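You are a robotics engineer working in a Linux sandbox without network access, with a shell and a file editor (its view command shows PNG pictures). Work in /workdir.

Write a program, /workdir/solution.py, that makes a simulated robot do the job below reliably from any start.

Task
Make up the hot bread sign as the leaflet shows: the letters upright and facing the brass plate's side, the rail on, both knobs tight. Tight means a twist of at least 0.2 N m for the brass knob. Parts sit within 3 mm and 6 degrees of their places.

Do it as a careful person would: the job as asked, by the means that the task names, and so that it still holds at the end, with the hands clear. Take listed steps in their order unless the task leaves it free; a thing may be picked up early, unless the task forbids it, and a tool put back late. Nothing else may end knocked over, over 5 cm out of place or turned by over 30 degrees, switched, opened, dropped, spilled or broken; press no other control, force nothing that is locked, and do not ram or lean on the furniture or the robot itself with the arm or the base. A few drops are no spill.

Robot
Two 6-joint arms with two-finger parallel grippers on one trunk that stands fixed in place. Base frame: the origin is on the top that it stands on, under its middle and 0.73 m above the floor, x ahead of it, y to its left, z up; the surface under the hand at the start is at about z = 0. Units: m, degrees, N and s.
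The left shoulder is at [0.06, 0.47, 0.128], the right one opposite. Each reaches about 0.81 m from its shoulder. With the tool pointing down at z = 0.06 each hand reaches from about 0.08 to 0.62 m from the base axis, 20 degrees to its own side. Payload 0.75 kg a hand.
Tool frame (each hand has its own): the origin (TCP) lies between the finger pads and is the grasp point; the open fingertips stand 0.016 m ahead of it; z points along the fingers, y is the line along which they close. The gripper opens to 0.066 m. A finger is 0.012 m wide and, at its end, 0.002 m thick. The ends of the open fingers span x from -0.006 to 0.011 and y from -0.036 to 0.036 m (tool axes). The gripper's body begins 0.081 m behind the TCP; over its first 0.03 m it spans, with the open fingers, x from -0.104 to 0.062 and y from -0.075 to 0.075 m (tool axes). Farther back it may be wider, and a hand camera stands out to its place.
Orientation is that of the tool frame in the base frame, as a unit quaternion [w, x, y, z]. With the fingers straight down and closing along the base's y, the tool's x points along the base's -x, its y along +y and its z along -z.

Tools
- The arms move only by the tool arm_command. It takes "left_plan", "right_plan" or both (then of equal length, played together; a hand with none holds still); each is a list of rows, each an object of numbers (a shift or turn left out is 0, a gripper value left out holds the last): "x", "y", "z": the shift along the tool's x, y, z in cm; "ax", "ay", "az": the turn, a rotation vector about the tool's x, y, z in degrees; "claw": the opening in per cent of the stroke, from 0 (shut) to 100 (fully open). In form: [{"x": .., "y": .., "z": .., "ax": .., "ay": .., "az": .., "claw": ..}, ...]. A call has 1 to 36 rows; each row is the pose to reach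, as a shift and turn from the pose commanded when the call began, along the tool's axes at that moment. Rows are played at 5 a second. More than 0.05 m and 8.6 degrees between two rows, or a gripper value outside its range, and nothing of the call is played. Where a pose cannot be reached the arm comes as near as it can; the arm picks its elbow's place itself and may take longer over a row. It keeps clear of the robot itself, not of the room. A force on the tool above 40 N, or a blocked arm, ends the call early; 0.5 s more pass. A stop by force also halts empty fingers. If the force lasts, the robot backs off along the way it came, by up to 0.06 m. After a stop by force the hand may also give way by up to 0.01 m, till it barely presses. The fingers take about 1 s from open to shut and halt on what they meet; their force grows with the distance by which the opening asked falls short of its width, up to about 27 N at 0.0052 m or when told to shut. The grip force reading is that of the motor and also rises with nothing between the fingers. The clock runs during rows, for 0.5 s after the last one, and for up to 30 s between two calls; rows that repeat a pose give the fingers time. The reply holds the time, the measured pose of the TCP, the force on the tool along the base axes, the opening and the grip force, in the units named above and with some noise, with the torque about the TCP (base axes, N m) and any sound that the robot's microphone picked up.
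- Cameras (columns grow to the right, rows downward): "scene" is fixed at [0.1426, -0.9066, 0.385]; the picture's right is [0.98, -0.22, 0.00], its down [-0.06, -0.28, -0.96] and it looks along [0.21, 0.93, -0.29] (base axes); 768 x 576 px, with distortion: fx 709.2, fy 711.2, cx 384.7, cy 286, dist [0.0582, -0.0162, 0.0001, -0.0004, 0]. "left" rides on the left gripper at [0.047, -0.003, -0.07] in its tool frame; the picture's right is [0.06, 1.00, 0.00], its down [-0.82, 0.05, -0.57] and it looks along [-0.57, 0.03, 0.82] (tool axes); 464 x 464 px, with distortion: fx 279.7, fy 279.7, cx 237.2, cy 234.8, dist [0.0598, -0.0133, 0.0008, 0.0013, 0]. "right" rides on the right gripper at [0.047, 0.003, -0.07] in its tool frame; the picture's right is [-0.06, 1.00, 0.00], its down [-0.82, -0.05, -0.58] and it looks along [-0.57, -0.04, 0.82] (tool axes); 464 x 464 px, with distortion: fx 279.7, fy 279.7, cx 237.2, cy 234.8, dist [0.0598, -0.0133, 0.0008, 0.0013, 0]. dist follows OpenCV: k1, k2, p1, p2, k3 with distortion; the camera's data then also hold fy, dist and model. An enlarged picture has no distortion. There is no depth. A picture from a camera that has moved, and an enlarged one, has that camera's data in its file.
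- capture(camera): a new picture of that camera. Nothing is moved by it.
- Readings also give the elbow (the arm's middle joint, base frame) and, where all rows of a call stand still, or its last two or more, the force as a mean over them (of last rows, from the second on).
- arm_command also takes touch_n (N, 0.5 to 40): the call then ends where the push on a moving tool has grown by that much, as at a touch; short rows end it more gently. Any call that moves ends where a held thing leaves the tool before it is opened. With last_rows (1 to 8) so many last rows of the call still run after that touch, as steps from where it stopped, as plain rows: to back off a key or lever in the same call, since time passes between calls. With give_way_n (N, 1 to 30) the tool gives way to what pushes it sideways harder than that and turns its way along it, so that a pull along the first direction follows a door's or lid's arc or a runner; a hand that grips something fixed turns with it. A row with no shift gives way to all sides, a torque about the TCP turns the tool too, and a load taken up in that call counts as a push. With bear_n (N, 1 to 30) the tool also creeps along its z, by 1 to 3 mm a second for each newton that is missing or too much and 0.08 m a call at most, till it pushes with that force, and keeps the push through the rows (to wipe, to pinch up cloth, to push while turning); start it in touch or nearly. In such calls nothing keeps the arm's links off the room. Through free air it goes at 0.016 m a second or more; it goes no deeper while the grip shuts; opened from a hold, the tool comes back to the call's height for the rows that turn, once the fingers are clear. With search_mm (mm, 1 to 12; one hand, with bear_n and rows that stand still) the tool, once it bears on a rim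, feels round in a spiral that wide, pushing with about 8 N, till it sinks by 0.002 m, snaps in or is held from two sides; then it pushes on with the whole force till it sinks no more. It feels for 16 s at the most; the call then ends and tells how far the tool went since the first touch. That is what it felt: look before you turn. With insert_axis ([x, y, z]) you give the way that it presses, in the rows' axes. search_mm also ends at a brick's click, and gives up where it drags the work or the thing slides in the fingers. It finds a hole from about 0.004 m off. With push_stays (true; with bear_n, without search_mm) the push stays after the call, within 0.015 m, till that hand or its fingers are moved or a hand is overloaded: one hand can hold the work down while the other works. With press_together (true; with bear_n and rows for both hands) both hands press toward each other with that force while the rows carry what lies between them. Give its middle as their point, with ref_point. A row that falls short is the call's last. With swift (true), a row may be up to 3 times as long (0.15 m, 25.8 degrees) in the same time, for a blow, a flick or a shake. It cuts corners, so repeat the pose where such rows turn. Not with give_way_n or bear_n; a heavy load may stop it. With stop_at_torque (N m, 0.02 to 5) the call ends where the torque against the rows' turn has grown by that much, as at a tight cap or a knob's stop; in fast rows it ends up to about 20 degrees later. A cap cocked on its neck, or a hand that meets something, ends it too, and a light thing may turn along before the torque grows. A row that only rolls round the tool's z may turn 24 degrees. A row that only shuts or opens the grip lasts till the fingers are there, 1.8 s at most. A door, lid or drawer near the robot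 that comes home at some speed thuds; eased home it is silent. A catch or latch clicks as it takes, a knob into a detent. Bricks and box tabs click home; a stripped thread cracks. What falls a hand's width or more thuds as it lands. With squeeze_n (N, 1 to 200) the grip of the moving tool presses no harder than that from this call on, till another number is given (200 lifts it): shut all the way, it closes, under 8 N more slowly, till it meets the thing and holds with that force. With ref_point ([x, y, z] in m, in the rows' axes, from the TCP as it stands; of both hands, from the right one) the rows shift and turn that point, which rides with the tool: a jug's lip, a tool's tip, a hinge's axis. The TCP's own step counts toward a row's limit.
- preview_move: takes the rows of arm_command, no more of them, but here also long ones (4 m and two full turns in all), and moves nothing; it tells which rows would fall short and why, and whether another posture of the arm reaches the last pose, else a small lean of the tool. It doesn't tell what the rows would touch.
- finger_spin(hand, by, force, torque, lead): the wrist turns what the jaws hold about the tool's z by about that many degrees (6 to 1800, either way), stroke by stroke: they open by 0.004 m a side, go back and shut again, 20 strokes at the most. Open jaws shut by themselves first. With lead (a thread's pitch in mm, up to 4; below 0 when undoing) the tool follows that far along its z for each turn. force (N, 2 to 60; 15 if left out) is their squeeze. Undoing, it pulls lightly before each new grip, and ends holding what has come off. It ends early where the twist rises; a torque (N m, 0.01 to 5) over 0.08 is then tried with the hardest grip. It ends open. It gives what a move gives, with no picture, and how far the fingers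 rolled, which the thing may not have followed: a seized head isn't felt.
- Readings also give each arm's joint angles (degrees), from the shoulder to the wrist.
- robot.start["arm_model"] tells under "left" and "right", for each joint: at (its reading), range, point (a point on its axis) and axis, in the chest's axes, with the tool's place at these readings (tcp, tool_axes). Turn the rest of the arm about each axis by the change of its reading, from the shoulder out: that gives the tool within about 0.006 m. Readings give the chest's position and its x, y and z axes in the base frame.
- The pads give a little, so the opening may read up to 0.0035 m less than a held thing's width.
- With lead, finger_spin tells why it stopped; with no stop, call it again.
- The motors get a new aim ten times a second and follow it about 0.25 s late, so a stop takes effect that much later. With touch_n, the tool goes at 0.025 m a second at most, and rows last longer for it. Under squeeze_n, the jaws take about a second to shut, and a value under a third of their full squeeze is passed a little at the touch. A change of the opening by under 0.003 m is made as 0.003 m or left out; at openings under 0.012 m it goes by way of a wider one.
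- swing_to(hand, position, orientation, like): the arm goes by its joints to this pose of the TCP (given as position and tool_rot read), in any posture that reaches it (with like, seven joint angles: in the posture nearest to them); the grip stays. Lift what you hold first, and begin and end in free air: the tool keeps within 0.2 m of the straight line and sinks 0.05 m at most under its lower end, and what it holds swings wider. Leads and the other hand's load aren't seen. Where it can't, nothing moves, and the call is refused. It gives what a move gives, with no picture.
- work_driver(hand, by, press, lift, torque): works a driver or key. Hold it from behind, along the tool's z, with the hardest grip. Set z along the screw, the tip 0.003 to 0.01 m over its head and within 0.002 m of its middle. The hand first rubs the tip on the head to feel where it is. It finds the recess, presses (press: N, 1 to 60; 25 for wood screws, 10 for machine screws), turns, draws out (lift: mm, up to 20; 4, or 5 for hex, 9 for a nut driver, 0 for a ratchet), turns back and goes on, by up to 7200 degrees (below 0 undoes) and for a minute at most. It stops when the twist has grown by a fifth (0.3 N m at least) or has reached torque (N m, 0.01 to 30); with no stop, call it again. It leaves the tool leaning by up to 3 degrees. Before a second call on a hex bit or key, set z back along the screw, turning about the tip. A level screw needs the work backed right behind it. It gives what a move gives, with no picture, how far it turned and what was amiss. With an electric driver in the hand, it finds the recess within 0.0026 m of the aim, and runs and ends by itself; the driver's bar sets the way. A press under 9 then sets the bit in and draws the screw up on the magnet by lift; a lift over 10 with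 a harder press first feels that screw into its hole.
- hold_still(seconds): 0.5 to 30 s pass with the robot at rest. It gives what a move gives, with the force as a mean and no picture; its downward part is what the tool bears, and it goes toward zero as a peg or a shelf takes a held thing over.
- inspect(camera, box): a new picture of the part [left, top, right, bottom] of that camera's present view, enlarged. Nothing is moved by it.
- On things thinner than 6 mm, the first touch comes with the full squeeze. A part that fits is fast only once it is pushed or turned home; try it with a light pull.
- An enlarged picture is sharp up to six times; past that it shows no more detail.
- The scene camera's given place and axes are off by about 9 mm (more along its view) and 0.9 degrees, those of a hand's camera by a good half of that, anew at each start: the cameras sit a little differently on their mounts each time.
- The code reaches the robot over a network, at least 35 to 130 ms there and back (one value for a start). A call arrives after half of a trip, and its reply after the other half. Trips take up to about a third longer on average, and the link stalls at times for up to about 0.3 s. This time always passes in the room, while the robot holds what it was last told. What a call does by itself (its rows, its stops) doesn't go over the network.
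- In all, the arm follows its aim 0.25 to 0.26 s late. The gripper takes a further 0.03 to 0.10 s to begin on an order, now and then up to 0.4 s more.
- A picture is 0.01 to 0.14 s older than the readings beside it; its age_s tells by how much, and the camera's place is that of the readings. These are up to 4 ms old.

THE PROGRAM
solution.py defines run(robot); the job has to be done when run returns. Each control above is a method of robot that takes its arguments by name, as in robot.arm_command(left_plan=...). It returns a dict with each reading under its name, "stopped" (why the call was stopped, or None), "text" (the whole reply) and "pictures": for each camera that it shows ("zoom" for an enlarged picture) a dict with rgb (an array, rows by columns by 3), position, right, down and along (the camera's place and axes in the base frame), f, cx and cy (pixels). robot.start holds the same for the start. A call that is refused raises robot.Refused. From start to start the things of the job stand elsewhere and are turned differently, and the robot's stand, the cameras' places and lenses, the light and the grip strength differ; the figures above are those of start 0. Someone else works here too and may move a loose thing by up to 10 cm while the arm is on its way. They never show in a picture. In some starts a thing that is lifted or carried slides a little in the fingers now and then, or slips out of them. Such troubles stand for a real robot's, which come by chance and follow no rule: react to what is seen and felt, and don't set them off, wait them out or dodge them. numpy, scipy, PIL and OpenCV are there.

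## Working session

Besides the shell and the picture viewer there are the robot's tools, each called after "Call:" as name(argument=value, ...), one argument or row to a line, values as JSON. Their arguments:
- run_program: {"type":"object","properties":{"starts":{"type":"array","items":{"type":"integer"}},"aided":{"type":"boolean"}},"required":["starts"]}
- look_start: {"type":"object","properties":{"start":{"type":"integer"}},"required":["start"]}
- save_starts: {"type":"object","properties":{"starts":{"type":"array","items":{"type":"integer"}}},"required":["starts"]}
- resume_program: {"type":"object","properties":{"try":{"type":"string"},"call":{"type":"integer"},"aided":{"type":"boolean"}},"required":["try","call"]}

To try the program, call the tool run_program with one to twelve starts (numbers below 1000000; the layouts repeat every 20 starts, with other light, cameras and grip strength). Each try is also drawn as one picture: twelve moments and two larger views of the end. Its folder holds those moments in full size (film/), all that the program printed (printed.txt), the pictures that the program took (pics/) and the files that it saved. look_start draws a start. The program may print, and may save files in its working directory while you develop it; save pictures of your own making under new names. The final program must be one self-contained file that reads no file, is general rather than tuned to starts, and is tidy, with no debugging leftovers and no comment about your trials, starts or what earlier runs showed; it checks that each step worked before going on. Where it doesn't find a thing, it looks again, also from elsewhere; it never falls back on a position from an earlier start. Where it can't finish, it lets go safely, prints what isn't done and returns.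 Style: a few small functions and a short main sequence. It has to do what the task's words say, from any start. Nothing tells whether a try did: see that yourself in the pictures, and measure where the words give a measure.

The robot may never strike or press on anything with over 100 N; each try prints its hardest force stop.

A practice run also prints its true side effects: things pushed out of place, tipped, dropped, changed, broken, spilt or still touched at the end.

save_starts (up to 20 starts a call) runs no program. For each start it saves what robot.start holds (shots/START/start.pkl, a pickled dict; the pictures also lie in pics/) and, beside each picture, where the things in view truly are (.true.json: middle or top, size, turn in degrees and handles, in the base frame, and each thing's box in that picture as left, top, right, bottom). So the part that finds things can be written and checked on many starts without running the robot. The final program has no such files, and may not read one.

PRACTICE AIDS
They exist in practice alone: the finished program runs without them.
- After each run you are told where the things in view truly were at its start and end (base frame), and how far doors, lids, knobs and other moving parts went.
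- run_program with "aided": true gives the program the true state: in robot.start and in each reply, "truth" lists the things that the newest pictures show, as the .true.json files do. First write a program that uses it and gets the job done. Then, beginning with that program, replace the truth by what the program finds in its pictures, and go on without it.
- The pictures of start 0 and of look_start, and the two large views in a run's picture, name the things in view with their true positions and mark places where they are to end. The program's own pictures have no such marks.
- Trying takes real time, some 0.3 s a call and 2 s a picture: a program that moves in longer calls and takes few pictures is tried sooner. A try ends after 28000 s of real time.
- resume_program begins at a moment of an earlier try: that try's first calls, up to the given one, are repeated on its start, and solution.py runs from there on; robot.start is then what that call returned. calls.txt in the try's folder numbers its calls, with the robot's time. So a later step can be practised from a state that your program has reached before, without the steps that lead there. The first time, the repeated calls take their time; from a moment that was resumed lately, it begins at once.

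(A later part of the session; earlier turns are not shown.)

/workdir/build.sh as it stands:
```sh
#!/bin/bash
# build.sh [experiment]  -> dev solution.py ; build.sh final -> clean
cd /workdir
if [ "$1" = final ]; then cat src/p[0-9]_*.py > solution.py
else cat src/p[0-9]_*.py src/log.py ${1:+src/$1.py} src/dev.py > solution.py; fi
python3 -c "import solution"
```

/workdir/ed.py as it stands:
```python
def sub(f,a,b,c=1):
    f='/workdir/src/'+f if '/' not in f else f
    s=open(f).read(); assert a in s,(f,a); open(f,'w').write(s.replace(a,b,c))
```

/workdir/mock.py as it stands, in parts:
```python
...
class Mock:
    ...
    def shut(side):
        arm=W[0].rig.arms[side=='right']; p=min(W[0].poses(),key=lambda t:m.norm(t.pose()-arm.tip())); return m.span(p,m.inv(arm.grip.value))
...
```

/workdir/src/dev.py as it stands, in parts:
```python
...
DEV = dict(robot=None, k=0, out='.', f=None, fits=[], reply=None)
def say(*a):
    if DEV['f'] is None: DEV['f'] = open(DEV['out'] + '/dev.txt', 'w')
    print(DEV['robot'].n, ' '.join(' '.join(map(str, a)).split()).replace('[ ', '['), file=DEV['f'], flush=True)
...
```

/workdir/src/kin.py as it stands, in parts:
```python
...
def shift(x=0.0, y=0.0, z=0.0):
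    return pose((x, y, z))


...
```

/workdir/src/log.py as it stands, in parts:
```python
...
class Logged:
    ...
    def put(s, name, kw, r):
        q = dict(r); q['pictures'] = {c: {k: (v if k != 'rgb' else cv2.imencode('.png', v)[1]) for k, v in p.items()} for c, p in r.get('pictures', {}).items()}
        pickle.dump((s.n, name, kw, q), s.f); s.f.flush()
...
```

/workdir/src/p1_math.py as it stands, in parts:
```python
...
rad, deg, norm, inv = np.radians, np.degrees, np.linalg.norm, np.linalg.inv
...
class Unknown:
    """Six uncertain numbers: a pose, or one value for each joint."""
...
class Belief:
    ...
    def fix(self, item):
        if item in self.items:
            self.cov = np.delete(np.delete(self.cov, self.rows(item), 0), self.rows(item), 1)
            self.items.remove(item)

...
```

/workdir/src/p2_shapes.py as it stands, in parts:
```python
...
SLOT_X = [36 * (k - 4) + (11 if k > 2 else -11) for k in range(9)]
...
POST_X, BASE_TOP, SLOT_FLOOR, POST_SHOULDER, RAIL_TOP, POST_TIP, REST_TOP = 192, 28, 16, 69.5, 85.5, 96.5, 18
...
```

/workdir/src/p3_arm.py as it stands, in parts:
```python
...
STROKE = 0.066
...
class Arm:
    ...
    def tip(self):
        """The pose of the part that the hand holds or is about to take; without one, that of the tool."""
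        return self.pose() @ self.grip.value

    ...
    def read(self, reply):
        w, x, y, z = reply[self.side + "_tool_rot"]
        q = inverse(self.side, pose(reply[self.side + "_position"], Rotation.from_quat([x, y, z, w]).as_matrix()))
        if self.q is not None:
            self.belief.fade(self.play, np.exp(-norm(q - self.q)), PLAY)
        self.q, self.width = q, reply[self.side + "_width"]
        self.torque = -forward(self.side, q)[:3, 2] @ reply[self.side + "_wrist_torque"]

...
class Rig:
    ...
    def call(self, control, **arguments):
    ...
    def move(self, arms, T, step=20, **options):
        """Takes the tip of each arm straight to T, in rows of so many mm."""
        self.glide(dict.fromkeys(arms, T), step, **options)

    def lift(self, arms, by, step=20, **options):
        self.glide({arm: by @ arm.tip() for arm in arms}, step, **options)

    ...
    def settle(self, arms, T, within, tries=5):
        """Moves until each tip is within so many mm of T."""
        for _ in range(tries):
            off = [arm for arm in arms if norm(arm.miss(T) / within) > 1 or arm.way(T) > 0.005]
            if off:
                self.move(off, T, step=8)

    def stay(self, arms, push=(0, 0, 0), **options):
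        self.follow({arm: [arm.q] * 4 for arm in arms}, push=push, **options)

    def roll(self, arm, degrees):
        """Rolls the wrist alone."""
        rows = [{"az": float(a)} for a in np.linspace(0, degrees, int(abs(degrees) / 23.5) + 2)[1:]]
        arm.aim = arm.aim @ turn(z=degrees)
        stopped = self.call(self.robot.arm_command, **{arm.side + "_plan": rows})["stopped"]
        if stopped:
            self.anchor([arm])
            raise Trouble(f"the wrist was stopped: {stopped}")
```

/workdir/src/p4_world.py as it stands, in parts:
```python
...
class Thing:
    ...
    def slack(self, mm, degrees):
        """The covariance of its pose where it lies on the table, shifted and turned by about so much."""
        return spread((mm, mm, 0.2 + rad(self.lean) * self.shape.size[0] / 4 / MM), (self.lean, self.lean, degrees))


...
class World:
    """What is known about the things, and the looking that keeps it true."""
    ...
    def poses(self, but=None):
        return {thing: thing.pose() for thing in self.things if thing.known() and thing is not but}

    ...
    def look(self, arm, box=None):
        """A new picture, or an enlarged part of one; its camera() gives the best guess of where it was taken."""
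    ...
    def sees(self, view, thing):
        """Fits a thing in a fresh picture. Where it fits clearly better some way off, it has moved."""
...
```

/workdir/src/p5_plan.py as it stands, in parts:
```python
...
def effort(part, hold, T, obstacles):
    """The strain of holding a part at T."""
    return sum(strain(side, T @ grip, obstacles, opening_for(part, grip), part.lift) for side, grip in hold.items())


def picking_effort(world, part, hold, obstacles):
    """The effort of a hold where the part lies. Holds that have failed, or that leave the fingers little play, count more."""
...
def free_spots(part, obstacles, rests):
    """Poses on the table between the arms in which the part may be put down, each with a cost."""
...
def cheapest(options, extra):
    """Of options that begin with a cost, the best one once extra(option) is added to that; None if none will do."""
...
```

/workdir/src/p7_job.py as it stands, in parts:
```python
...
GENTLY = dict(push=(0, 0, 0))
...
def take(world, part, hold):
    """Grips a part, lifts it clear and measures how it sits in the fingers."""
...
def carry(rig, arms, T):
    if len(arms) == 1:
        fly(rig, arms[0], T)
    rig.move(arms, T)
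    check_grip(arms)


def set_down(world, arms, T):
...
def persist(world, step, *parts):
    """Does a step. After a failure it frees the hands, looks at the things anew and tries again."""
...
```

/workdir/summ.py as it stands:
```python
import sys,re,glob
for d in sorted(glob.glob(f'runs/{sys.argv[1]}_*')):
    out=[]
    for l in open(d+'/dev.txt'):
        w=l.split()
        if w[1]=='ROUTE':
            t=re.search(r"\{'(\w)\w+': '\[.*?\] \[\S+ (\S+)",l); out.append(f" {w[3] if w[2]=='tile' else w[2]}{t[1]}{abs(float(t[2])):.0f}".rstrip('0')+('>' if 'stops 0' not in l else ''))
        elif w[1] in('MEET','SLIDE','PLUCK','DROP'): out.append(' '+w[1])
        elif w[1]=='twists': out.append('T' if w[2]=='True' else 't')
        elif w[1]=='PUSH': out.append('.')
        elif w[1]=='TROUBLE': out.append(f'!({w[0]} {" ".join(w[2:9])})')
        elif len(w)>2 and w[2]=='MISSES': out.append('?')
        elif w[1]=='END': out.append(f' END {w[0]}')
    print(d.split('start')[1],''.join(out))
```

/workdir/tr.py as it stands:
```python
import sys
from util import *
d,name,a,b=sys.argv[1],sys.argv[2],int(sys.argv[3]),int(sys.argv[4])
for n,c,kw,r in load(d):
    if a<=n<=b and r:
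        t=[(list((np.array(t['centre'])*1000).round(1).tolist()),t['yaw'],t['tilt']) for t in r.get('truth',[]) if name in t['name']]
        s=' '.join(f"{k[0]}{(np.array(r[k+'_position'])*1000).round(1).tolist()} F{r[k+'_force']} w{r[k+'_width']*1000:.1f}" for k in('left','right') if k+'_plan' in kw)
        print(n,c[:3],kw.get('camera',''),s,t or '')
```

Call:
run_program(
  starts=[152,123,164,168,169,170,171,173,176,177,178,179],
  aided=true,
)

```text
start 152: the program ran to its end; ended at 2065 s after 1583 calls; force stops 1, the hardest at 41 N; side effects: none; picture: runs/033_start152/film.png
truly, at the start (base frame, m): sign base middle [0.276, -0.008, 0.048], turned -89.0 degrees; letter e tile middle [0.204, 0.417, 0.035], turned -74.0 degrees; letter q tile middle [0.217, 0.373, 0.035], turned -74.0 degrees; letter t tile middle [0.262, 0.434, 0.055], turned -74.0 degrees; letter n tile middle [0.274, 0.39, 0.055], turned -74.0 degrees; letter u tile middle [0.21, -0.319, 0.035], turned -88.0 degrees; letter p tile middle [0.212, -0.365, 0.035], turned -88.0 degrees; letter o tile middle [0.27, -0.317, 0.055], turned -88.0 degrees; letter e tile middle [0.272, -0.362, 0.055], turned -88.0 degrees; accented letter a tile middle [0.274, -0.408, 0.055], turned -88.0 degrees; sign rail middle [0.172, -0.028, 0.008], turned 89.0 degrees; brass knob middle [0.357, 0.268, 0.013], turned -25.0 degrees; brass knob middle [0.495, -0.268, 0.013], turned -13.0 degrees; rail rest middle [0.38, 0.02, 0.009], turned -90.0 degrees; leaflet middle [0.532, 0.034, 0.133], turned -91.0 degrees; letter block middle [0.243, -0.364, 0.018], turned -88.0 degrees
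truly, at the end (base frame, m): sign base middle [0.276, -0.007, 0.048], turned -90.0 degrees; letter e tile middle [0.276, -0.161, 0.045], turned -90.0 degrees; letter q tile middle [0.275, 0.018, 0.045], turned -90.0 degrees; letter t tile middle [0.276, -0.126, 0.045], turned -90.0 degrees; letter n tile middle [0.29, -0.096, 0.044], turned 1.0 degrees; letter u tile middle [0.275, -0.018, 0.045], turned -90.0 degrees; letter p tile middle [0.275, 0.148, 0.045], turned -90.0 degrees; letter o tile middle [0.275, 0.076, 0.045], turned -90.0 degrees; letter e tile middle [0.275, -0.054, 0.045], turned -90.0 degrees; accented letter a tile middle [0.275, 0.112, 0.045], turned -90.0 degrees; sign rail middle [0.276, -0.007, 0.077], turned 90.0 degrees; brass knob middle [0.275, 0.185, 0.098], turned 161.0 degrees; brass knob middle [0.276, -0.199, 0.098], turned 108.0 degrees; letter r tile middle [0.215, -0.41, 0.035], turned -88.0 degrees; letter f tile middle [0.288, 0.346, 0.055], turned -74.0 degrees; letter block middle [0.247, 0.382, 0.018], turned -74.0 degrees
Setback: the arm fell short: None
Setback: the tile is no longer where it was
Setback: the tile is no longer where it was
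Setback: the fingers do not hold the tile
Setback: the arm fell short: stopped in row 4 (right hand): the force on the tool passed its limit at 41 N (the readings are from after the stop); the commanded pose is now the measured one
Setback: the knob is no longer where it was

start 123: the program ran to its end; ended at 1089 s after 915 calls; force stops 0; side effects: none; picture: runs/033_start123/film.png
truly, at the start (base frame, m): sign base middle [0.232, 0.102, 0.048], turned -92.0 degrees; letter e tile middle [0.238, 0.479, 0.035], turned -93.0 degrees; letter q tile middle [0.235, 0.433, 0.035], turned -93.0 degrees; letter t tile middle [0.298, 0.476, 0.055], turned -93.0 degrees; letter n tile middle [0.295, 0.43, 0.055], turned -93.0 degrees; letter u tile middle [0.188, -0.16, 0.035], turned -99.0 degrees; letter p tile middle [0.181, -0.206, 0.035], turned -99.0 degrees; letter o tile middle [0.247, -0.17, 0.055], turned -99.0 degrees; letter e tile middle [0.24, -0.215, 0.055], turned -99.0 degrees; accented letter a tile middle [0.232, -0.261, 0.055], turned -99.0 degrees; sign rail middle [0.379, 0.06, 0.026], turned -80.0 degrees; brass knob middle [0.401, 0.536, 0.013], turned -167.0 degrees; brass knob middle [0.382, -0.205, 0.013], turned 154.0 degrees; letter block middle [0.211, -0.211, 0.018], turned -99.0 degrees; rail rest middle [0.379, 0.06, 0.009], turned -80.0 degrees; letter r tile middle [0.173, -0.251, 0.035], turned -99.0 degrees
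truly, at the end (base frame, m): sign base middle [0.23, 0.102, 0.048], turned -92.0 degrees; letter e tile middle [0.225, -0.053, 0.045], turned -91.0 degrees; letter q tile middle [0.231, 0.127, 0.045], turned -92.0 degrees; letter t tile middle [0.226, -0.016, 0.045], turned -92.0 degrees; letter n tile middle [0.227, 0.019, 0.045], turned -92.0 degrees; letter u tile middle [0.23, 0.091, 0.045], turned -92.0 degrees; letter p tile middle [0.235, 0.257, 0.045], turned -92.0 degrees; letter o tile middle [0.233, 0.185, 0.045], turned -92.0 degrees; letter e tile middle [0.229, 0.056, 0.045], turned -92.0 degrees; accented letter a tile middle [0.234, 0.221, 0.045], turned -92.0 degrees; sign rail middle [0.231, 0.103, 0.077], turned -92.0 degrees; brass knob middle [0.237, 0.294, 0.098], turned 144.0 degrees; brass knob middle [0.224, -0.09, 0.098], turned 137.0 degrees; letter f tile middle [0.293, 0.384, 0.055], turned -93.0 degrees; letter a tile middle [0.233, 0.387, 0.035], turned -93.0 degrees; letter block middle [0.266, 0.432, 0.018], turned -93.0 degrees

start 164: the program ran to its end; ended at 1225 s after 924 calls; force stops 0; side effects: none; picture: runs/033_start164/film.png
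truly, at the start (base frame, m): sign base middle [0.232, -0.029, 0.048], turned 73.0 degrees; letter e tile middle [0.285, 0.371, 0.035], turned -71.0 degrees; letter q tile middle [0.3, 0.328, 0.035], turned -71.0 degrees; letter t tile middle [0.342, 0.391, 0.055], turned -71.0 degrees; letter n tile middle [0.357, 0.348, 0.055], turned -71.0 degrees; letter u tile middle [0.248, -0.339, 0.035], turned -58.0 degrees; letter p tile middle [0.273, -0.378, 0.035], turned -58.0 degrees; letter o tile middle [0.299, -0.307, 0.055], turned -58.0 degrees; letter e tile middle [0.324, -0.346, 0.055], turned -58.0 degrees; accented letter a tile middle [0.348, -0.385, 0.055], turned -58.0 degrees; sign rail middle [0.421, 0.022, 0.026], turned -89.0 degrees; brass knob middle [0.498, -0.085, 0.013], turned -80.0 degrees; brass knob middle [0.54, -0.297, 0.013], turned -136.0 degrees; rail rest middle [0.421, 0.022, 0.009], turned -89.0 degrees; letter block middle [0.299, -0.362, 0.018], turned -58.0 degrees; letter r tile middle [0.298, -0.417, 0.035], turned -58.0 degrees
truly, at the end (base frame, m): sign base middle [0.231, -0.028, 0.048], turned 73.0 degrees; letter e tile middle [0.245, 0.017, 0.045], turned 73.0 degrees; letter q tile middle [0.224, -0.053, 0.045], turned 73.0 degrees; letter t tile middle [0.265, 0.085, 0.045], turned 73.0 degrees; letter n tile middle [0.255, 0.051, 0.045], turned 73.0 degrees; letter u tile middle [0.235, -0.018, 0.045], turned 73.0 degrees; letter p tile middle [0.187, -0.177, 0.045], turned 73.0 degrees; letter o tile middle [0.207, -0.108, 0.045], turned 73.0 degrees; letter e tile middle [0.276, 0.12, 0.045], turned 73.0 degrees; accented letter a tile middle [0.197, -0.142, 0.045], turned 73.0 degrees; sign rail middle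 [0.231, -0.028, 0.078], turned -107.0 degrees; brass knob middle [0.286, 0.156, 0.098], turned -80.0 degrees; brass knob middle [0.176, -0.212, 0.098], turned -44.0 degrees; letter r tile middle [0.298, -0.417, 0.035], turned -58.0 degrees; letter block middle [0.299, -0.362, 0.018], turned -58.0 degrees; letter f tile middle [0.372, 0.305, 0.055], turned -71.0 degrees
Setback: the knob is no longer where it was

start 168: the program ran to its end; ended at 1370 s after 1150 calls; force stops 0; side effects: none; picture: runs/033_start168/film.png
truly, at the start (base frame, m): sign base middle [0.237, 0.119, 0.048], turned -89.0 degrees; letter e tile middle [0.262, 0.52, 0.035], turned -58.0 degrees; letter q tile middle [0.286, 0.481, 0.035], turned -58.0 degrees; letter t tile middle [0.312, 0.552, 0.055], turned -58.0 degrees; letter n tile middle [0.337, 0.513, 0.055], turned -58.0 degrees; letter u tile middle [0.202, -0.217, 0.035], turned -70.0 degrees; letter p tile middle [0.218, -0.26, 0.035], turned -70.0 degrees; letter o tile middle [0.259, -0.197, 0.055], turned -70.0 degrees; letter e tile middle [0.274, -0.24, 0.055], turned -70.0 degrees; accented letter a tile middle [0.29, -0.283, 0.055], turned -70.0 degrees; sign rail middle [0.388, 0.097, 0.026], turned -78.0 degrees; brass knob middle [0.47, 0.432, 0.013], turned 132.0 degrees; brass knob middle [0.475, -0.168, 0.013], turned -105.0 degrees; rail rest middle [0.376, 0.112, 0.009], turned -97.0 degrees; letter block middle [0.247, -0.25, 0.018], turned -70.0 degrees; letter r tile middle [0.234, -0.304, 0.035], turned -70.0 degrees
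truly, at the end (base frame, m): sign base middle [0.236, 0.118, 0.048], turned -89.0 degrees; letter e tile middle [0.237, -0.036, 0.045], turned -89.0 degrees; letter q tile middle [0.235, 0.144, 0.045], turned -89.0 degrees; letter t tile middle [0.237, -0.001, 0.045], turned -89.0 degrees; letter n tile middle [0.237, 0.036, 0.045], turned -89.0 degrees; letter u tile middle [0.236, 0.107, 0.045], turned -89.0 degrees; letter p tile middle [0.234, 0.273, 0.045], turned -89.0 degrees; letter o tile middle [0.234, 0.201, 0.045], turned -89.0 degrees; letter e tile middle [0.236, 0.072, 0.045], turned -89.0 degrees; accented letter a tile middle [0.234, 0.237, 0.045], turned -89.0 degrees; sign rail middle [0.236, 0.118, 0.078], turned -89.0 degrees; brass knob middle [0.233, 0.31, 0.099], turned 68.0 degrees; brass knob middle [0.238, -0.074, 0.099], turned -94.0 degrees; letter f tile middle [0.361, 0.474, 0.055], turned -58.0 degrees; letter a tile middle [0.311, 0.442, 0.035], turned -58.0 degrees; letter block middle [0.312, 0.497, 0.018], turned -58.0 degrees
Setback: the tile does not go in
Setback: the knob is no longer where it was

start 169: the program ran to its end; ended at 1192 s after 1004 calls; force stops 0; side effects: none; picture: runs/033_start169/film.png
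truly, at the start (base frame, m): sign base middle [0.202, -0.068, 0.048], turned -92.0 degrees; letter e tile middle [0.339, 0.402, 0.035], turned -118.0 degrees; letter q tile middle [0.318, 0.361, 0.035], turned -118.0 degrees; letter t tile middle [0.392, 0.373, 0.055], turned -118.0 degrees; letter n tile middle [0.371, 0.333, 0.055], turned -118.0 degrees; letter u tile middle [0.361, -0.306, 0.035], turned -85.0 degrees; letter p tile middle [0.365, -0.352, 0.035], turned -85.0 degrees; letter o tile middle [0.421, -0.301, 0.055], turned -85.0 degrees; letter e tile middle [0.425, -0.347, 0.055], turned -85.0 degrees; accented letter a tile middle [0.428, -0.393, 0.055], turned -85.0 degrees; sign rail middle [0.376, 0.029, 0.026], turned -67.0 degrees; brass knob middle [0.107, 0.297, 0.013], turned 139.0 degrees; brass knob middle [0.4, -0.209, 0.013], turned -95.0 degrees; letter r tile middle [0.369, -0.398, 0.035], turned -85.0 degrees; letter block middle [0.395, -0.349, 0.018], turned -85.0 degrees; letter block middle [0.345, 0.347, 0.018], turned -118.0 degrees
truly, at the end (base frame, m): sign base middle [0.202, -0.067, 0.048], turned -92.0 degrees; letter u tile middle [0.201, -0.078, 0.045], turned -91.0 degrees; letter p tile middle [0.205, 0.088, 0.045], turned -91.0 degrees; letter o tile middle [0.204, 0.015, 0.045], turned -92.0 degrees; letter e tile middle [0.2, -0.114, 0.045], turned -92.0 degrees; accented letter a tile middle [0.205, 0.052, 0.045], turned -92.0 degrees; sign rail middle [0.202, -0.067, 0.078], turned -92.0 degrees; brass knob middle [0.207, 0.125, 0.099], turned 72.0 degrees; brass knob middle [0.196, -0.259, 0.099], turned -52.0 degrees; letter r tile middle [0.369, -0.397, 0.035], turned -86.0 degrees; letter a tile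 middle [0.296, 0.321, 0.035], turned -118.0 degrees; letter f tile middle [0.349, 0.292, 0.055], turned -118.0 degrees; letter block middle [0.345, 0.347, 0.018], turned -118.0 degrees; letter block middle [0.396, -0.349, 0.018], turned -86.0 degrees

start 170: the program ran to its end; ended at 1547 s after 1161 calls; force stops 0; side effects: none; picture: runs/033_start170/film.png
truly, at the start (base frame, m): sign base middle [0.21, 0.089, 0.048], turned 85.0 degrees; letter e tile middle [0.231, 0.483, 0.035], turned -106.0 degrees; letter q tile middle [0.219, 0.439, 0.035], turned -106.0 degrees; letter t tile middle [0.289, 0.467, 0.055], turned -106.0 degrees; letter n tile middle [0.277, 0.423, 0.055], turned -106.0 degrees; letter u tile middle [0.107, -0.211, 0.035], turned -103.0 degrees; letter p tile middle [0.097, -0.256, 0.035], turned -103.0 degrees; letter o tile middle [0.165, -0.225, 0.055], turned -103.0 degrees; letter e tile middle [0.155, -0.27, 0.055], turned -103.0 degrees; accented letter a tile middle [0.145, -0.315, 0.055], turned -103.0 degrees; sign rail middle [0.415, 0.058, 0.013], turned -95.0 degrees; brass knob middle [0.369, 0.38, 0.013], turned -139.0 degrees; brass knob middle [0.253, -0.33, 0.013], turned 149.0 degrees; rail rest middle [0.346, 0.068, 0.009], turned -89.0 degrees; leaflet middle [0.555, 0.131, 0.133], turned -88.0 degrees; letter block middle [0.126, -0.263, 0.018], turned -103.0 degrees
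truly, at the end (base frame, m): sign base middle [0.209, 0.089, 0.048], turned 86.0 degrees; letter e tile middle [0.213, 0.136, 0.045], turned 86.0 degrees; letter q tile middle [0.207, 0.064, 0.045], turned 85.0 degrees; letter n tile middle [0.215, 0.171, 0.045], turned 86.0 degrees; letter u tile middle [0.21, 0.1, 0.045], turned 86.0 degrees; letter p tile middle [0.197, -0.066, 0.045], turned 86.0 degrees; letter o tile middle [0.203, 0.006, 0.045], turned 86.0 degrees; accented letter a tile middle [0.2, -0.03, 0.045], turned 86.0 degrees; sign rail middle [0.209, 0.089, 0.077], turned -94.0 degrees; brass knob middle [0.223, 0.28, 0.098], turned 116.0 degrees; brass knob middle [0.194, -0.102, 0.098], turned 101.0 degrees; letter f tile middle [0.265, 0.378, 0.055], turned -105.0 degrees; letter a tile middle [0.207, 0.394, 0.035], turned -105.0 degrees; letter block middle [0.249, 0.43, 0.018], turned -105.0 degrees; letter block middle [0.126, -0.263, 0.018], turned -103.0 degrees
Setback: the tile is no longer where it was

start 171: the program ran to its end; ended at 1129 s after 952 calls; force stops 0; side effects: none; picture: runs/033_start171/film.png
truly, at the start (base frame, m): sign base middle [0.227, 0.121, 0.048], turned -87.0 degrees; letter e tile middle [0.216, 0.541, 0.035], turned -79.0 degrees; letter q tile middle [0.225, 0.496, 0.035], turned -79.0 degrees; letter t tile middle [0.274, 0.552, 0.055], turned -79.0 degrees; letter n tile middle [0.283, 0.507, 0.055], turned -79.0 degrees; letter u tile middle [0.194, -0.157, 0.035], turned -100.0 degrees; letter p tile middle [0.186, -0.202, 0.035], turned -100.0 degrees; letter o tile middle [0.253, -0.167, 0.055], turned -100.0 degrees; letter e tile middle [0.245, -0.213,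 0.055], turned -100.0 degrees; accented letter a tile middle [0.237, -0.258, 0.055], turned -100.0 degrees; sign rail middle [0.351, 0.103, 0.026], turned 94.0 degrees; brass knob middle [0.002, 0.143, 0.013], turned -117.0 degrees; brass knob middle [0.357, -0.248, 0.013], turned 91.0 degrees; rail rest middle [0.358, 0.122, 0.009], turned -86.0 degrees; letter block middle [0.216, -0.208, 0.018], turned -100.0 degrees; leaflet middle [0.54, 0.019, 0.133], turned -96.0 degrees
truly, at the end (base frame, m): sign base middle [0.226, 0.121, 0.048], turned -87.0 degrees; letter e tile middle [0.234, -0.034, 0.045], turned -87.0 degrees; letter q tile middle [0.224, 0.146, 0.045], turned -87.0 degrees; letter t tile middle [0.232, 0.002, 0.045], turned -87.0 degrees; letter n tile middle [0.23, 0.038, 0.045], turned -87.0 degrees; letter u tile middle [0.226, 0.11, 0.045], turned -87.0 degrees; letter p tile middle [0.217, 0.275, 0.045], turned -87.0 degrees; letter o tile middle [0.221, 0.204, 0.045], turned -87.0 degrees; letter e tile middle [0.228, 0.074, 0.045], turned -87.0 degrees; accented letter a tile middle [0.219, 0.24, 0.045], turned -86.0 degrees; sign rail middle [0.226, 0.121, 0.078], turned 93.0 degrees; brass knob middle [0.216, 0.313, 0.099], turned -169.0 degrees; brass knob middle [0.236, -0.071, 0.098], turned 48.0 degrees; letter f tile middle [0.293, 0.462, 0.055], turned -79.0 degrees; letter a tile middle [0.234, 0.451, 0.035], turned -79.0 degrees; letter block middle [0.255, 0.502, 0.018], turned -79.0 degrees

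start 173: the program ran to its end; ended at 1262 s after 1008 calls; force stops 0; side effects: none; picture: runs/033_start173/film.png
truly, at the start (base frame, m): sign base middle [0.271, -0.029, 0.048], turned -96.0 degrees; letter e tile middle [0.243, 0.362, 0.035], turned -75.0 degrees; letter q tile middle [0.255, 0.318, 0.035], turned -75.0 degrees; letter t tile middle [0.301, 0.378, 0.055], turned -75.0 degrees; letter n tile middle [0.313, 0.334, 0.055], turned -75.0 degrees; letter u tile middle [0.254, -0.306, 0.035], turned -86.0 degrees; letter p tile middle [0.258, -0.352, 0.035], turned -86.0 degrees; letter o tile middle [0.314, -0.301, 0.055], turned -86.0 degrees; letter e tile middle [0.318, -0.347, 0.055], turned -86.0 degrees; accented letter a tile middle [0.321, -0.393, 0.055], turned -86.0 degrees; sign rail middle [0.478, -0.026, 0.026], turned -91.0 degrees; brass knob middle [0.552, 0.267, 0.013], turned -41.0 degrees; brass knob middle [0.407, -0.187, 0.013], turned -156.0 degrees; letter r tile middle [0.261, -0.397, 0.035], turned -86.0 degrees; letter block middle [0.288, -0.349, 0.018], turned -86.0 degrees; auger middle [0.428, 0.955, 0.109], turned -90.0 degrees
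truly, at the end (base frame, m): sign base middle [0.268, -0.029, 0.048], turned -96.0 degrees; letter e tile middle [0.253, -0.183, 0.045], turned -96.0 degrees; letter q tile middle [0.27, -0.004, 0.045], turned -95.0 degrees; letter t tile middle [0.257, -0.147, 0.045], turned -95.0 degrees; letter n tile middle [0.26, -0.111, 0.045], turned -95.0 degrees; letter u tile middle [0.267, -0.04, 0.045], turned -95.0 degrees; letter p tile middle [0.283, 0.125, 0.045], turned -95.0 degrees; letter o tile middle [0.276, 0.054, 0.045], turned -95.0 degrees; letter e tile middle [0.263, -0.075, 0.045], turned -95.0 degrees; accented letter a tile middle [0.279, 0.09, 0.045], turned -95.0 degrees; sign rail middle [0.268, -0.029, 0.077], turned -95.0 degrees; brass knob middle [0.287, 0.162, 0.098], turned -58.0 degrees; brass knob middle [0.25, -0.22, 0.098], turned 92.0 degrees; letter r tile middle [0.261, -0.397, 0.035], turned -86.0 degrees; letter block middle [0.288, -0.349, 0.018], turned -86.0 degrees; letter f tile middle [0.325, 0.289, 0.055], turned -75.0 degrees
Setback: the knob is no longer where it was

start 176: the program ran to its end; ended at 1134 s after 936 calls; force stops 0; side effects: none; picture: runs/033_start176/film.png
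truly, at the start (base frame, m): sign base middle [0.215, 0.05, 0.048], turned 72.0 degrees; letter e tile middle [0.377, 0.428, 0.035], turned -77.0 degrees; letter q tile middle [0.387, 0.383, 0.035], turned -77.0 degrees; letter t tile middle [0.435, 0.442, 0.055], turned -77.0 degrees; letter n tile middle [0.446, 0.397, 0.055], turned -77.0 degrees; letter u tile middle [0.257, -0.235, 0.035], turned -104.0 degrees; letter p tile middle [0.246, -0.279, 0.035], turned -104.0 degrees; letter o tile middle [0.315, -0.249, 0.055], turned -104.0 degrees; letter e tile middle [0.304, -0.294, 0.055], turned -104.0 degrees; accented letter a tile middle [0.293, -0.338, 0.055], turned -104.0 degrees; sign rail middle [0.419, 0.039, 0.026], turned -93.0 degrees; brass knob middle [0.185, 0.37, 0.013], turned 18.0 degrees; brass knob middle [0.574, -0.258, 0.013], turned -48.0 degrees; rail rest middle [0.419, 0.039, 0.009], turned -93.0 degrees; letter block middle [0.275, -0.287, 0.018], turned -104.0 degrees; letter r tile middle [0.235, -0.324, 0.035], turned -104.0 degrees
truly, at the end (base frame, m): sign base middle [0.215, 0.051, 0.048], turned 72.0 degrees; letter e tile middle [0.23, 0.096, 0.045], turned 72.0 degrees; letter q tile middle [0.208, 0.027, 0.045], turned 72.0 degrees; letter t tile middle [0.252, 0.164, 0.045], turned 72.0 degrees; letter n tile middle [0.241, 0.13, 0.045], turned 72.0 degrees; letter u tile middle [0.219, 0.062, 0.045], turned 72.0 degrees; letter p tile middle [0.168, -0.096, 0.045], turned 72.0 degrees; letter o tile middle [0.19, -0.028, 0.045], turned 73.0 degrees; letter e tile middle [0.263, 0.198, 0.045], turned 72.0 degrees; accented letter a tile middle [0.179, -0.062, 0.045], turned 72.0 degrees; sign rail middle [0.215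, 0.051, 0.078], turned -108.0 degrees; brass knob middle [0.274, 0.234, 0.099], turned 64.0 degrees; brass knob middle [0.156, -0.132, 0.099], turned 163.0 degrees; letter r tile middle [0.235, -0.324, 0.035], turned -104.0 degrees; letter a tile middle [0.398, 0.338, 0.035], turned -77.0 degrees; letter f tile middle [0.456, 0.352, 0.055], turned -77.0 degrees
Setback: the knob is no longer where it was

start 177: the program ran to its end; ended at 1404 s after 1130 calls; force stops 2, the hardest at 46 N; side effects: none; picture: runs/033_start177/film.png
truly, at the start (base frame, m): sign base middle [0.203, 0.032, 0.048], turned -83.0 degrees; letter e tile middle [0.212, 0.414, 0.035], turned -105.0 degrees; letter q tile middle [0.201, 0.37, 0.035], turned -105.0 degrees; letter t tile middle [0.271, 0.399, 0.055], turned -105.0 degrees; letter n tile middle [0.259, 0.354, 0.055], turned -105.0 degrees; letter u tile middle [0.146, -0.256, 0.035], turned -78.0 degrees; letter p tile middle [0.156, -0.301, 0.035], turned -78.0 degrees; letter o tile middle [0.205, -0.244, 0.055], turned -78.0 degrees; letter e tile middle [0.215, -0.288, 0.055], turned -78.0 degrees; accented letter a tile middle [0.224, -0.333, 0.055], turned -78.0 degrees; sign rail middle [0.34, 0.044, 0.008], turned 86.0 degrees; brass knob middle [0.513, 0.404, 0.013], turned 160.0 degrees; brass knob middle [0.522, -0.35, 0.013], turned -44.0 degrees; rail rest middle [0.392, 0.076, 0.009], turned -94.0 degrees; leaflet middle [0.586, 0.078, 0.133], turned -79.0 degrees; letter r tile middle [0.166, -0.346, 0.035], turned -78.0 degrees
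truly, at the end (base frame, m): sign base middle [0.201, 0.031, 0.048], turned -83.0 degrees; letter e tile middle [0.218, -0.123, 0.045], turned -83.0 degrees; letter q tile middle [0.197, 0.056, 0.045], turned -83.0 degrees; letter t tile middle [0.214, -0.087, 0.045], turned -83.0 degrees; letter n tile middle [0.21, -0.051, 0.045], turned -83.0 degrees; letter u tile middle [0.201, 0.02, 0.045], turned -83.0 degrees; letter e tile middle [0.206, -0.015, 0.045], turned -83.0 degrees; sign rail middle [0.2, 0.031, 0.078], turned 97.0 degrees; brass knob middle [0.178, 0.222, 0.098], turned 68.0 degrees; brass knob middle [0.223, -0.16, 0.098], turned -50.0 degrees; letter f tile middle [0.249, 0.31, 0.055], turned -105.0 degrees; letter r tile middle [0.166, -0.346, 0.035], turned -78.0 degrees; letter block middle [0.232, 0.362, 0.018], turned -104.0 degrees; letter a tile middle [0.191, 0.325, 0.035], turned -105.0 degrees; letter block middle [0.186, -0.294, 0.018], turned -78.0 degrees
Setback: the tile does not go in
Setback: the arm fell short: stopped in row 22 (right hand): the force on the tool passed its limit at 40 N (the readings are from after the stop) (hand on the other arm); the commanded pose is now the measured one
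Setback: the arm fell short: stopped in row 5 (right hand): the force on the tool passed its limit at 46 N (the readings are from after the stop) (hand on the other arm); the commanded pose is now the measured one

start 178: the program ran to its end; ended at 1333 s after 1053 calls; force stops 0; side effects: none; picture: runs/033_start178/film.png
truly, at the start (base frame, m): sign base middle [0.273, -0.004, 0.048], turned -85.0 degrees; letter e tile middle [0.295, 0.387, 0.035], turned -72.0 degrees; letter q tile middle [0.309, 0.344, 0.035], turned -72.0 degrees; letter t tile middle [0.352, 0.406, 0.055], turned -72.0 degrees; letter n tile middle [0.366, 0.362, 0.055], turned -72.0 degrees; letter u tile middle [0.337, -0.298, 0.035], turned -124.0 degrees; letter p tile middle [0.311, -0.336, 0.035], turned -124.0 degrees; letter o tile middle [0.386, -0.331, 0.055], turned -124.0 degrees; letter e tile middle [0.361, -0.369, 0.055], turned -124.0 degrees; accented letter a tile middle [0.335, -0.408, 0.055], turned -124.0 degrees; sign rail middle [0.158, -0.037, 0.008], turned -91.0 degrees; brass knob middle [0.538, 0.304, 0.013], turned 4.0 degrees; brass knob middle [0.394, -0.18, 0.013], turned -7.0 degrees; rail rest middle [0.38, 0.02, 0.009], turned -90.0 degrees; leaflet middle [0.596, 0.037, 0.133], turned -86.0 degrees; letter a tile middle [0.324, 0.3, 0.035], turned -72.0 degrees
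truly, at the end (base frame, m): sign base middle [0.272, -0.004, 0.048], turned -86.0 degrees; letter e tile middle [0.284, -0.159, 0.045], turned -86.0 degrees; letter q tile middle [0.269, 0.021, 0.045], turned -85.0 degrees; letter t tile middle [0.281, -0.123, 0.045], turned -86.0 degrees; letter n tile middle [0.278, -0.087, 0.045], turned -86.0 degrees; letter u tile middle [0.273, -0.015, 0.045], turned -86.0 degrees; letter p tile middle [0.26, 0.15, 0.045], turned -86.0 degrees; letter o tile middle [0.265, 0.079, 0.045], turned -85.0 degrees; letter e tile middle [0.275, -0.051, 0.045], turned -85.0 degrees; accented letter a tile middle [0.262, 0.115, 0.045], turned -85.0 degrees; sign rail middle [0.272, -0.004, 0.077], turned -86.0 degrees; brass knob middle [0.257, 0.187, 0.098], turned -25.0 degrees; brass knob middle [0.287, -0.195, 0.098], turned -52.0 degrees; letter f tile middle [0.381, 0.319, 0.055], turned -72.0 degrees; letter block middle [0.339, 0.353, 0.018], turned -72.0 degrees; letter a tile middle [0.324, 0.3, 0.035], turned -72.0 degrees
Setback: the arm fell short: stopped in row 5 (left hand): the held thing left the tool; the commanded pose is now the measured one

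start 179: the program ran to its end; ended at 1136 s after 977 calls; force stops 0; side effects: none; picture: runs/033_start179/film.png
truly, at the start (base frame, m): sign base middle [0.245, 0.0, 0.048], turned -79.0 degrees; letter e tile middle [0.16, 0.351, 0.035], turned -62.0 degrees; letter q tile middle [0.182, 0.31, 0.035], turned -62.0 degrees; letter t tile middle [0.213, 0.379, 0.055], turned -62.0 degrees; letter n tile middle [0.235, 0.339, 0.055], turned -62.0 degrees; letter u tile middle [0.283, -0.285, 0.035], turned -113.0 degrees; letter p tile middle [0.265, -0.327, 0.035], turned -113.0 degrees; letter o tile middle [0.338, -0.309, 0.055], turned -113.0 degrees; letter e tile middle [0.32, -0.351, 0.055], turned -113.0 degrees; accented letter a tile middle [0.302, -0.393, 0.055], turned -113.0 degrees; sign rail middle [0.464, 0.093, 0.008], turned -91.0 degrees; brass knob middle [0.428, 0.361, 0.013], turned 173.0 degrees; brass knob middle [0.416, -0.288, 0.013], turned -138.0 degrees; rail rest middle [0.402, 0.06, 0.009], turned -94.0 degrees; letter r tile middle [0.246, -0.369, 0.035], turned -113.0 degrees; letter block middle [0.293, -0.339, 0.018], turned -113.0 degrees
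truly, at the end (base frame, m): sign base middle [0.244, 0.0, 0.048], turned -79.0 degrees; letter e tile middle [0.273, -0.152, 0.045], turned -79.0 degrees; letter q tile middle [0.239, 0.024, 0.045], turned -79.0 degrees; letter t tile middle [0.266, -0.117, 0.045], turned -79.0 degrees; letter n tile middle [0.259, -0.081, 0.045], turned -79.0 degrees; letter u tile middle [0.246, -0.01, 0.045], turned -79.0 degrees; letter p tile middle [0.215, 0.152, 0.045], turned -79.0 degrees; letter o tile middle [0.229, 0.082, 0.045], turned -79.0 degrees; letter e tile middle [0.253, -0.046, 0.045], turned -79.0 degrees; accented letter a tile middle [0.222, 0.117, 0.045], turned -79.0 degrees; sign rail middle [0.245, 0.0, 0.078], turned -79.0 degrees; brass knob middle [0.208, 0.189, 0.099], turned 78.0 degrees; brass knob middle [0.28, -0.188, 0.098], turned -107.0 degrees; letter r tile middle [0.246, -0.369, 0.035], turned -114.0 degrees; letter f tile middle [0.256, 0.298, 0.055], turned -62.0 degrees; letter block middle [0.293, -0.339, 0.018], turned -114.0 degrees
```

```bash
cd /workdir && ls -la runs/033_start152/log.pkl && python summ.py 033 | cut -c1-520
```

```text
-rw-r--r-- 1 agent agent 94206224 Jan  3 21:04 runs/033_start152/log.pkl
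123  Pr>. Pl.. Ãr>. Ãl.. Or>. Ol.. Ql.. Ur22.. Er12.. Nl.. Tl12.. El12.. raill.. knobr..tttttttTT knobl..tttttttTT END 915
152 !(6 the arm fell short: None)!(11 the arm fell short: None) Pr>. Pl... Ãr>.?!(236 the tile is no longer where it) MEET!(280 the tile is no longer where it) PLUCK?. MEET!(382 the fingers do not hold the tile) MEET. Ãl.... Or22.. Ql... Ur.. Er.. Nl22.. Tl>??. Tr!(757 the arm fell short: stopped in row). Tr12... El>. Er.. raill.. knobr..tttttttTT knobl...?!(1212 the knob is no longer where it)???? PLUCK??. MEET??. knobl..tttttttTTtT END 1583
164  Pr.. Ãr.. Or... Ql12.. Ur.. El.. Nl.. Tl.. Er>?. El.. raill.. knobr..tttttttTT knobr25>?!(645 the knob is no longer where it)??? knobr36>. knobl..tttttttTtT END 924
168  Pr>. Pl.. Ãr>. Ãl.. Or>. Ol.. Ql.. Ur22... Er22.. Nl.. Tl12.. El12............!(515 the tile does not go in)?. Er... raill.. knobr?!(666 the knob is no longer where it) knobr..tttttttTtT knobl..tttttttTtT END 1150
169  Pr22.. Ãr12.. Or12..... Ql12.... Ur... Er.. Nl>. Nr... Tl>. Tr.. El>. Er.. raill.. knobr..tttttttTTT knobl..tttttttTtT END 1004
170  Pr>. Pr.. Ãr>.?!(189 the tile is no longer where it) PLUCK??. MEET. Ãl... Or>. Ol... Ql.. Ur>. Ul.. El.. Nl.. Tl.. Er>. El.. MEET?. raill.. knobr?..ttttttttTT knobl..tttttttT END 1161
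171  Pr>. Pl.. Ãr>. Ãl.... Or>. Ol.. Ql.. Ur22... Er22.. Nl.. Tl12.... El12.. raill.. knobr..tttttttTT knobl..tttttttT END 952
173  Pr>. Pl.. Ãr22.. Or12.. Ql12.. Ur... Er... Nl>. Nr.. Tl>. Tr.. El>. Er.. raill.. knobr?!(564 the knob is no longer where it) knobr..tttttttTT knobl..tttttttT END 1008
176  Pr... Ãr.... Or.. Ql.. Ur12.. El.. Nl.. Tl.. Er>. El.. raill.. knobr?!(464 the knob is no longer where it)?? knobr..tttttttTT knobl..tttttttTtT END 936
177  Pr>. Pl.. Ãr>. Ãl.. Or22... Ql.. Ur.. Er............!(424 the tile does not go in)!(434 the arm fell short: stopped in row)!(445 the arm fell short: stopped in row). Er12.. Nl12.. Tl22.. El>. Er.. raill.. knobr..tttttttTT knobl..tttttttTT END 1130
178  Pr>??. Pl.. Ãr>??. Ãl.... Or22.. Ql.. Ur.. Er.. Nl22.. Tl>. Tr... El>. Er.. raill.. knobr..tttttttTT knobl2>. knobl!(785 the arm fell short: stopped in row) MEET??. knobl..tttttttT END 1053
179  Pr>. Pl.. Ãr>. Ãl.. Or22.. Ql.. Ur.. Er.. Nl22.... Tl>. Tr.. El>. Er.. raill.. knobr..tttttttTttT knobl..tttttttTT END 977
```

```bash
cd /workdir && cat util.py && cat > splitlogs.sh <<'E'
for f in runs/$1_*/log.pkl; do [ $(stat -c %s $f) -gt 35000000 ] && split -b 30000000 -d $f $f.part && rm $f; done; true
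E
python - <<'E'
s=open('util.py').read()
print('log.pkl' in s)
E
python tr.py runs/033_start152 "accented" 226 236 | cut -c1-150; awk '$1>=222 && $1<=236' runs/033_start152/dev.txt | cut -c1-170; python tr.py runs/033_start170 "accented" 179 189 | cut -c1-150;  awk '$1>=160 && $1<=189' runs/033_start170/dev.txt | cut -c1-190 | grep -v "settle\|rack"
```

```text
import pickle,glob,cv2,numpy as np
np.set_printoptions(precision=2,suppress=True,linewidth=200)
def load(d):
    out=[]
    with open(d+'/log.pkl','rb') as f:
        while True:
            try: out.append(pickle.load(f))
            except EOFError: break
    return out
def pic(e,c=None):
    r=e[3]; p=dict(r['pictures'][c or list(r['pictures'])[0]]); p['rgb']=cv2.imdecode(p['rgb'],1)
    return p
True
226 arm  r[108.4, -0.3, 109.5] F[0.2, 4.0, 6.9] w7.7 [([103.0, -2.0, 89.0], -151.0, 0)]
227 cap right  [([103.0, -2.0, 89.0], -151.0, 0)]
228 arm  r[104.9, 0.5, 64.7] F[0.6, 4.5, 7.0] w7.7 [([101.0, -1.0, 44.0], -151.0, 0)]
229 cap right  [([101.0, -1.0, 44.0], -151.0, 0)]
230 arm  r[105.8, -0.5, 53.6] F[-0.8, 5.2, 6.5] w7.7 [([102.0, -2.0, 33.0], -151.0, 0)]
231 arm  r[105.7, 1.3, 49.1] F[-0.2, 4.4, 9.3] w7.7 [([102.0, 0.0, 29.0], -151.0, 0)]
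232 arm  r[105.7, 1.3, 49.4] F[-1.3, -9.2, -6.8] w7.7 [([102.0, 0.0, 29.0], -151.0, 0)]
233 arm  r[105.9, 2.1, 51.4] F[-1.4, -10.0, -6.8] w13.0 [([100.0, 0.0, 29.0], -150.0, 6)]
234 arm  r[106.4, 2.4, 51.4] F[0.0, 2.0, -2.9] w26.0 [([102.0, -3.0, 29.0], -150.0, 13)]
235 arm  r[107.1, 1.9, 92.8] F[-0.4, -2.5, -9.7] w26.0 [([115.0, -25.0, 5.0], -150.0, 90)]
236 cap right  [([115.0, -25.0, 5.0], -150.0, 90)]
222 r sees tile 0.91/73 d[-0.4 0.2 0.2] [-0.5 0.2 -0.2] -> [-1. -0.2 51.1] [179.6 -0.2 0.2]
226 settle 0 [array([-1.28, 1.98, 0.55])]
227 r sees base 0.90/116 d[-0.3 0.7 0.5] [0.1 -0.1 0.2] -> [279.6 -5.8 0.1] [0. -0. -89.]
227 r sees tile 0.94/72 d[-0.1 0.1 -0.1] [0.1 -0.1 -0.1] -> [-1. -0.3 51.2] [179.6 -0.1 0.3]
228 settle 1 [array([0.86, -0.27, 0.38])]
229 r sees base 0.88/90 d[0.4 -0.1 -0. ] [0. 0. -0.] -> [279.6 -5.9 0.1] [0. -0. -89.]
229 r sees tile 0.99/71 d[-0. 0.1 0. ] [0.1 0.1 -0.2] -> [-1.1 -0.4 51.2] [179.7 -0.2 0.5]
230 settle 1 [array([0.12, 0.91, 0.34])]
231 PUSH [(array([-0.71, -0.88, 1.94]), [-0.2, 4.4, 9.3])]
233 let go at [-10.9 -174.1 2.2] [-0.3 0. -60.9] [(0.013, [-1.4, -10.0, -6.8])]
236 r MISSES tile 0.45/98 0.67/98 -> [105. 0. 0.] [0. 0. -150.]
236 TROUBLE the tile is no longer where it was
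179 arm  r[98.8, 4.6, 110.3] F[-1.1, 2.7, 6.1] w8.0 [([107.0, -3.0, 89.0], 148.0, 1)]
180 cap right  [([107.0, -3.0, 88.0], 148.0, 1)]
181 arm  r[98.1, 5.8, 65.3] F[1.0, 3.2, 6.8] w8.0 [([107.0, -2.0, 44.0], 148.0, 1)]
182 cap right  [([107.0, -2.0, 43.0], 148.0, 1)]
183 arm  r[98.0, 4.8, 54.9] F[1.3, 3.2, 5.4] w8.0 [([107.0, -3.0, 33.0], 148.0, 1)]
184 arm  r[98.1, 5.9, 50.9] F[0.5, 4.5, 11.4] w8.0 [([107.0, -2.0, 29.0], 148.0, 1)]
185 arm  r[98.3, 7.0, 52.2] F[-1.1, -6.0, -5.8] w8.0 [([107.0, -1.0, 31.0], 148.0, 1)]
186 arm  r[98.5, 8.7, 54.0] F[-0.8, -6.9, -5.9] w12.9 [([106.0, 2.0, 29.0], 150.0, 6)]
187 arm  r[98.4, 8.7, 54.0] F[0.8, -5.1, -4.2] w25.8 [([104.0, -1.0, 29.0], 150.0, 14)]
188 arm  r[99.1, 9.1, 95.5] F[-0.7, -0.6, -8.8] w25.8 [([92.0, -22.0, 6.0], 150.0, 88)]
189 cap right  [([92.0, -22.0, 5.0], 150.0, 90)]
163 ROUTE tile Ã from [143.1 -311.1 26.1] [0. -0. -102.7] stops 1 to [105. 0. 0.] [0. 0. 150.] {'right': '[1.3 -0. 50.5] [180. 0. -0.]'} 0.9
175 r sees tile 0.84/71 0.91/75 d[-0.3 0.4 -0.1] [-0.1 0.4 0.1] -> [-1.4 -0.4 50.3] [180. -0.4 -0. ]
180 r sees base 0.90/115 d[0.8 0.3 -0.1] [-0. -0.2 -0.1] -> [208.9 92. 0.1] [-0. -0. 85.3]
180 r sees tile 0.86/71 d[0. -0. -0.1] [-0.1 -0. -0.4] -> [-1.4 -0.4 50.4] [179.8 -0.4 0.4]
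182 r sees base 0.74/78 0.73/78 d[-0.2 -0.3 0.3] [-0. -0.1 -0. ] -> [208.9 91.9 0.1] [-0. -0. 85.3]
182 r sees tile 0.96/71 d[0. -0. -0.1] [-0. -0. -0.2] -> [-1.4 -0.4 50.4] [179.8 -0.3 0.5]
184 PUSH [(array([0.18, -0.8 , 2.41]), [0.5, 4.5, 11.4])]
186 let go at [-96. 95.7 3.4] [-0.7 -0.4 64.6] [(0.0129, [-0.8, -6.9, -5.9])]
189 r MISSES tile 0.35/98 0.39/98 -> [105. 0. 0.] [0. 0. 150.]
189 TROUBLE the tile is no longer where it was
```

```bash
cd /workdir && python - <<'E'
from ed import sub
s=open('util.py').read()
s=s.replace("    with open(d+'/log.pkl','rb') as f:","    import io\n    with io.BytesIO(b''.join(open(p,'rb').read() for p in sorted(glob.glob(d+'/log.pkl*')))) as f:")
open('util.py','w').write(s)
sub('p3_arm.py','''    def roll(self, arm, degrees):''','''    def open(self, arms, opening):
        """Works the fingers alone."""
        rows = [{"claw": float(100 * opening / STROKE)}] * 4
        self.call(self.robot.arm_command, **{arm.side + "_plan": rows for arm in arms})

    def roll(self, arm, degrees):''')
E
bash splitlogs.sh 033
cat > src/e18.py <<'E'


def run(robot):
    world = World(robot); rig = world.rig
    rng = np.random.default_rng(int(robot.start['pictures']['left']['rgb'].sum() % 100000))
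    persist(world, survey)
    def tilt(T):
        t = [t for t in DEV['reply'].get('truth', []) if 'tile' in t['name'] and norm(np.array(t['centre'][:2]) - T[:2, 3]) < 0.04]
        return t[0]['tilt'] if t else -1
    for letter, x in (('Ã', 1), (rng.choice(list('OOPNTE')), 4)):
        part = [t for t in world.tiles if t.letter == letter][0]; part.seats = [shift(SLOT_X[x], 0, SLOT_FLOOR)]
        try:
            obstacles = world.poses(but=part)
            hold = min(part.seating_holds, key=lambda h: picking_effort(world, part, h, obstacles))
            arms = take(world, part, hold); arm = arms[0]
            T = cheapest(free_spots(part, obstacles, part.rests), lambda s: effort(part, hold, s[1], obstacles) + min(effort(part, h, s[1], obstacles) for h in part.seating_holds if arm.side not in h))[1]
            carry(rig, arms, shift(z=60) @ T)
            for k in range(35):
                v = k % 7
                rig.settle(arms, shift(z=15) @ T, 4)
                view = world.look(arm); world.sees(view, world.base); world.sees(view, part)
                rig.settle(arms, shift(z=4) @ T, 1.5)
                rig.move(arms, shift(z=(-2, -2, .3, -.7, 1.2, .3, -2)[v]) @ T, 1.5, **GENTLY)
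                before = arm.tip(); out = []
                if v == 0: rig.stay(arms, opening=0.026)
                elif v == 1: rig.stay(arms, opening=0.013)
                elif v == 5: rig.open(arms, 0.026)
                else: rig.open(arms, 0.013)
                out.append(tilt(T)); moved = (inv(before) @ arm.tip())[:3, 3] * 1000
                rig.open(arms, 0.026); out.append(tilt(T))
                rig.call(robot.hold_still, seconds=0.55); out.append(tilt(T))
                say('REL', letter, v, *out, round(before[2, 3] * 1000, 1), *moved.round(1))
                world.belief.fix(arm.grip); arm.load = None; world.put(part, None, T, part.slack(2, 2))
                arm.grip = Unknown(inv(hold[arm.side]))
                if max(out) < 8: rig.lift(arms, shift(z=5)); rig.move(arms, T @ shift(rng.normal() * .5, 0, rng.normal() * .7))
                shut(world, arms, part)
                rig.lift(arms, shift(z=15), 5, **GENTLY)
            set_down(world, arms, T)
            if x == 1: persist(world, install, part)
        except Trouble as e: print(letter, 'FAILED', e); return
E
./build.sh e18
```

```text
(no output)
```

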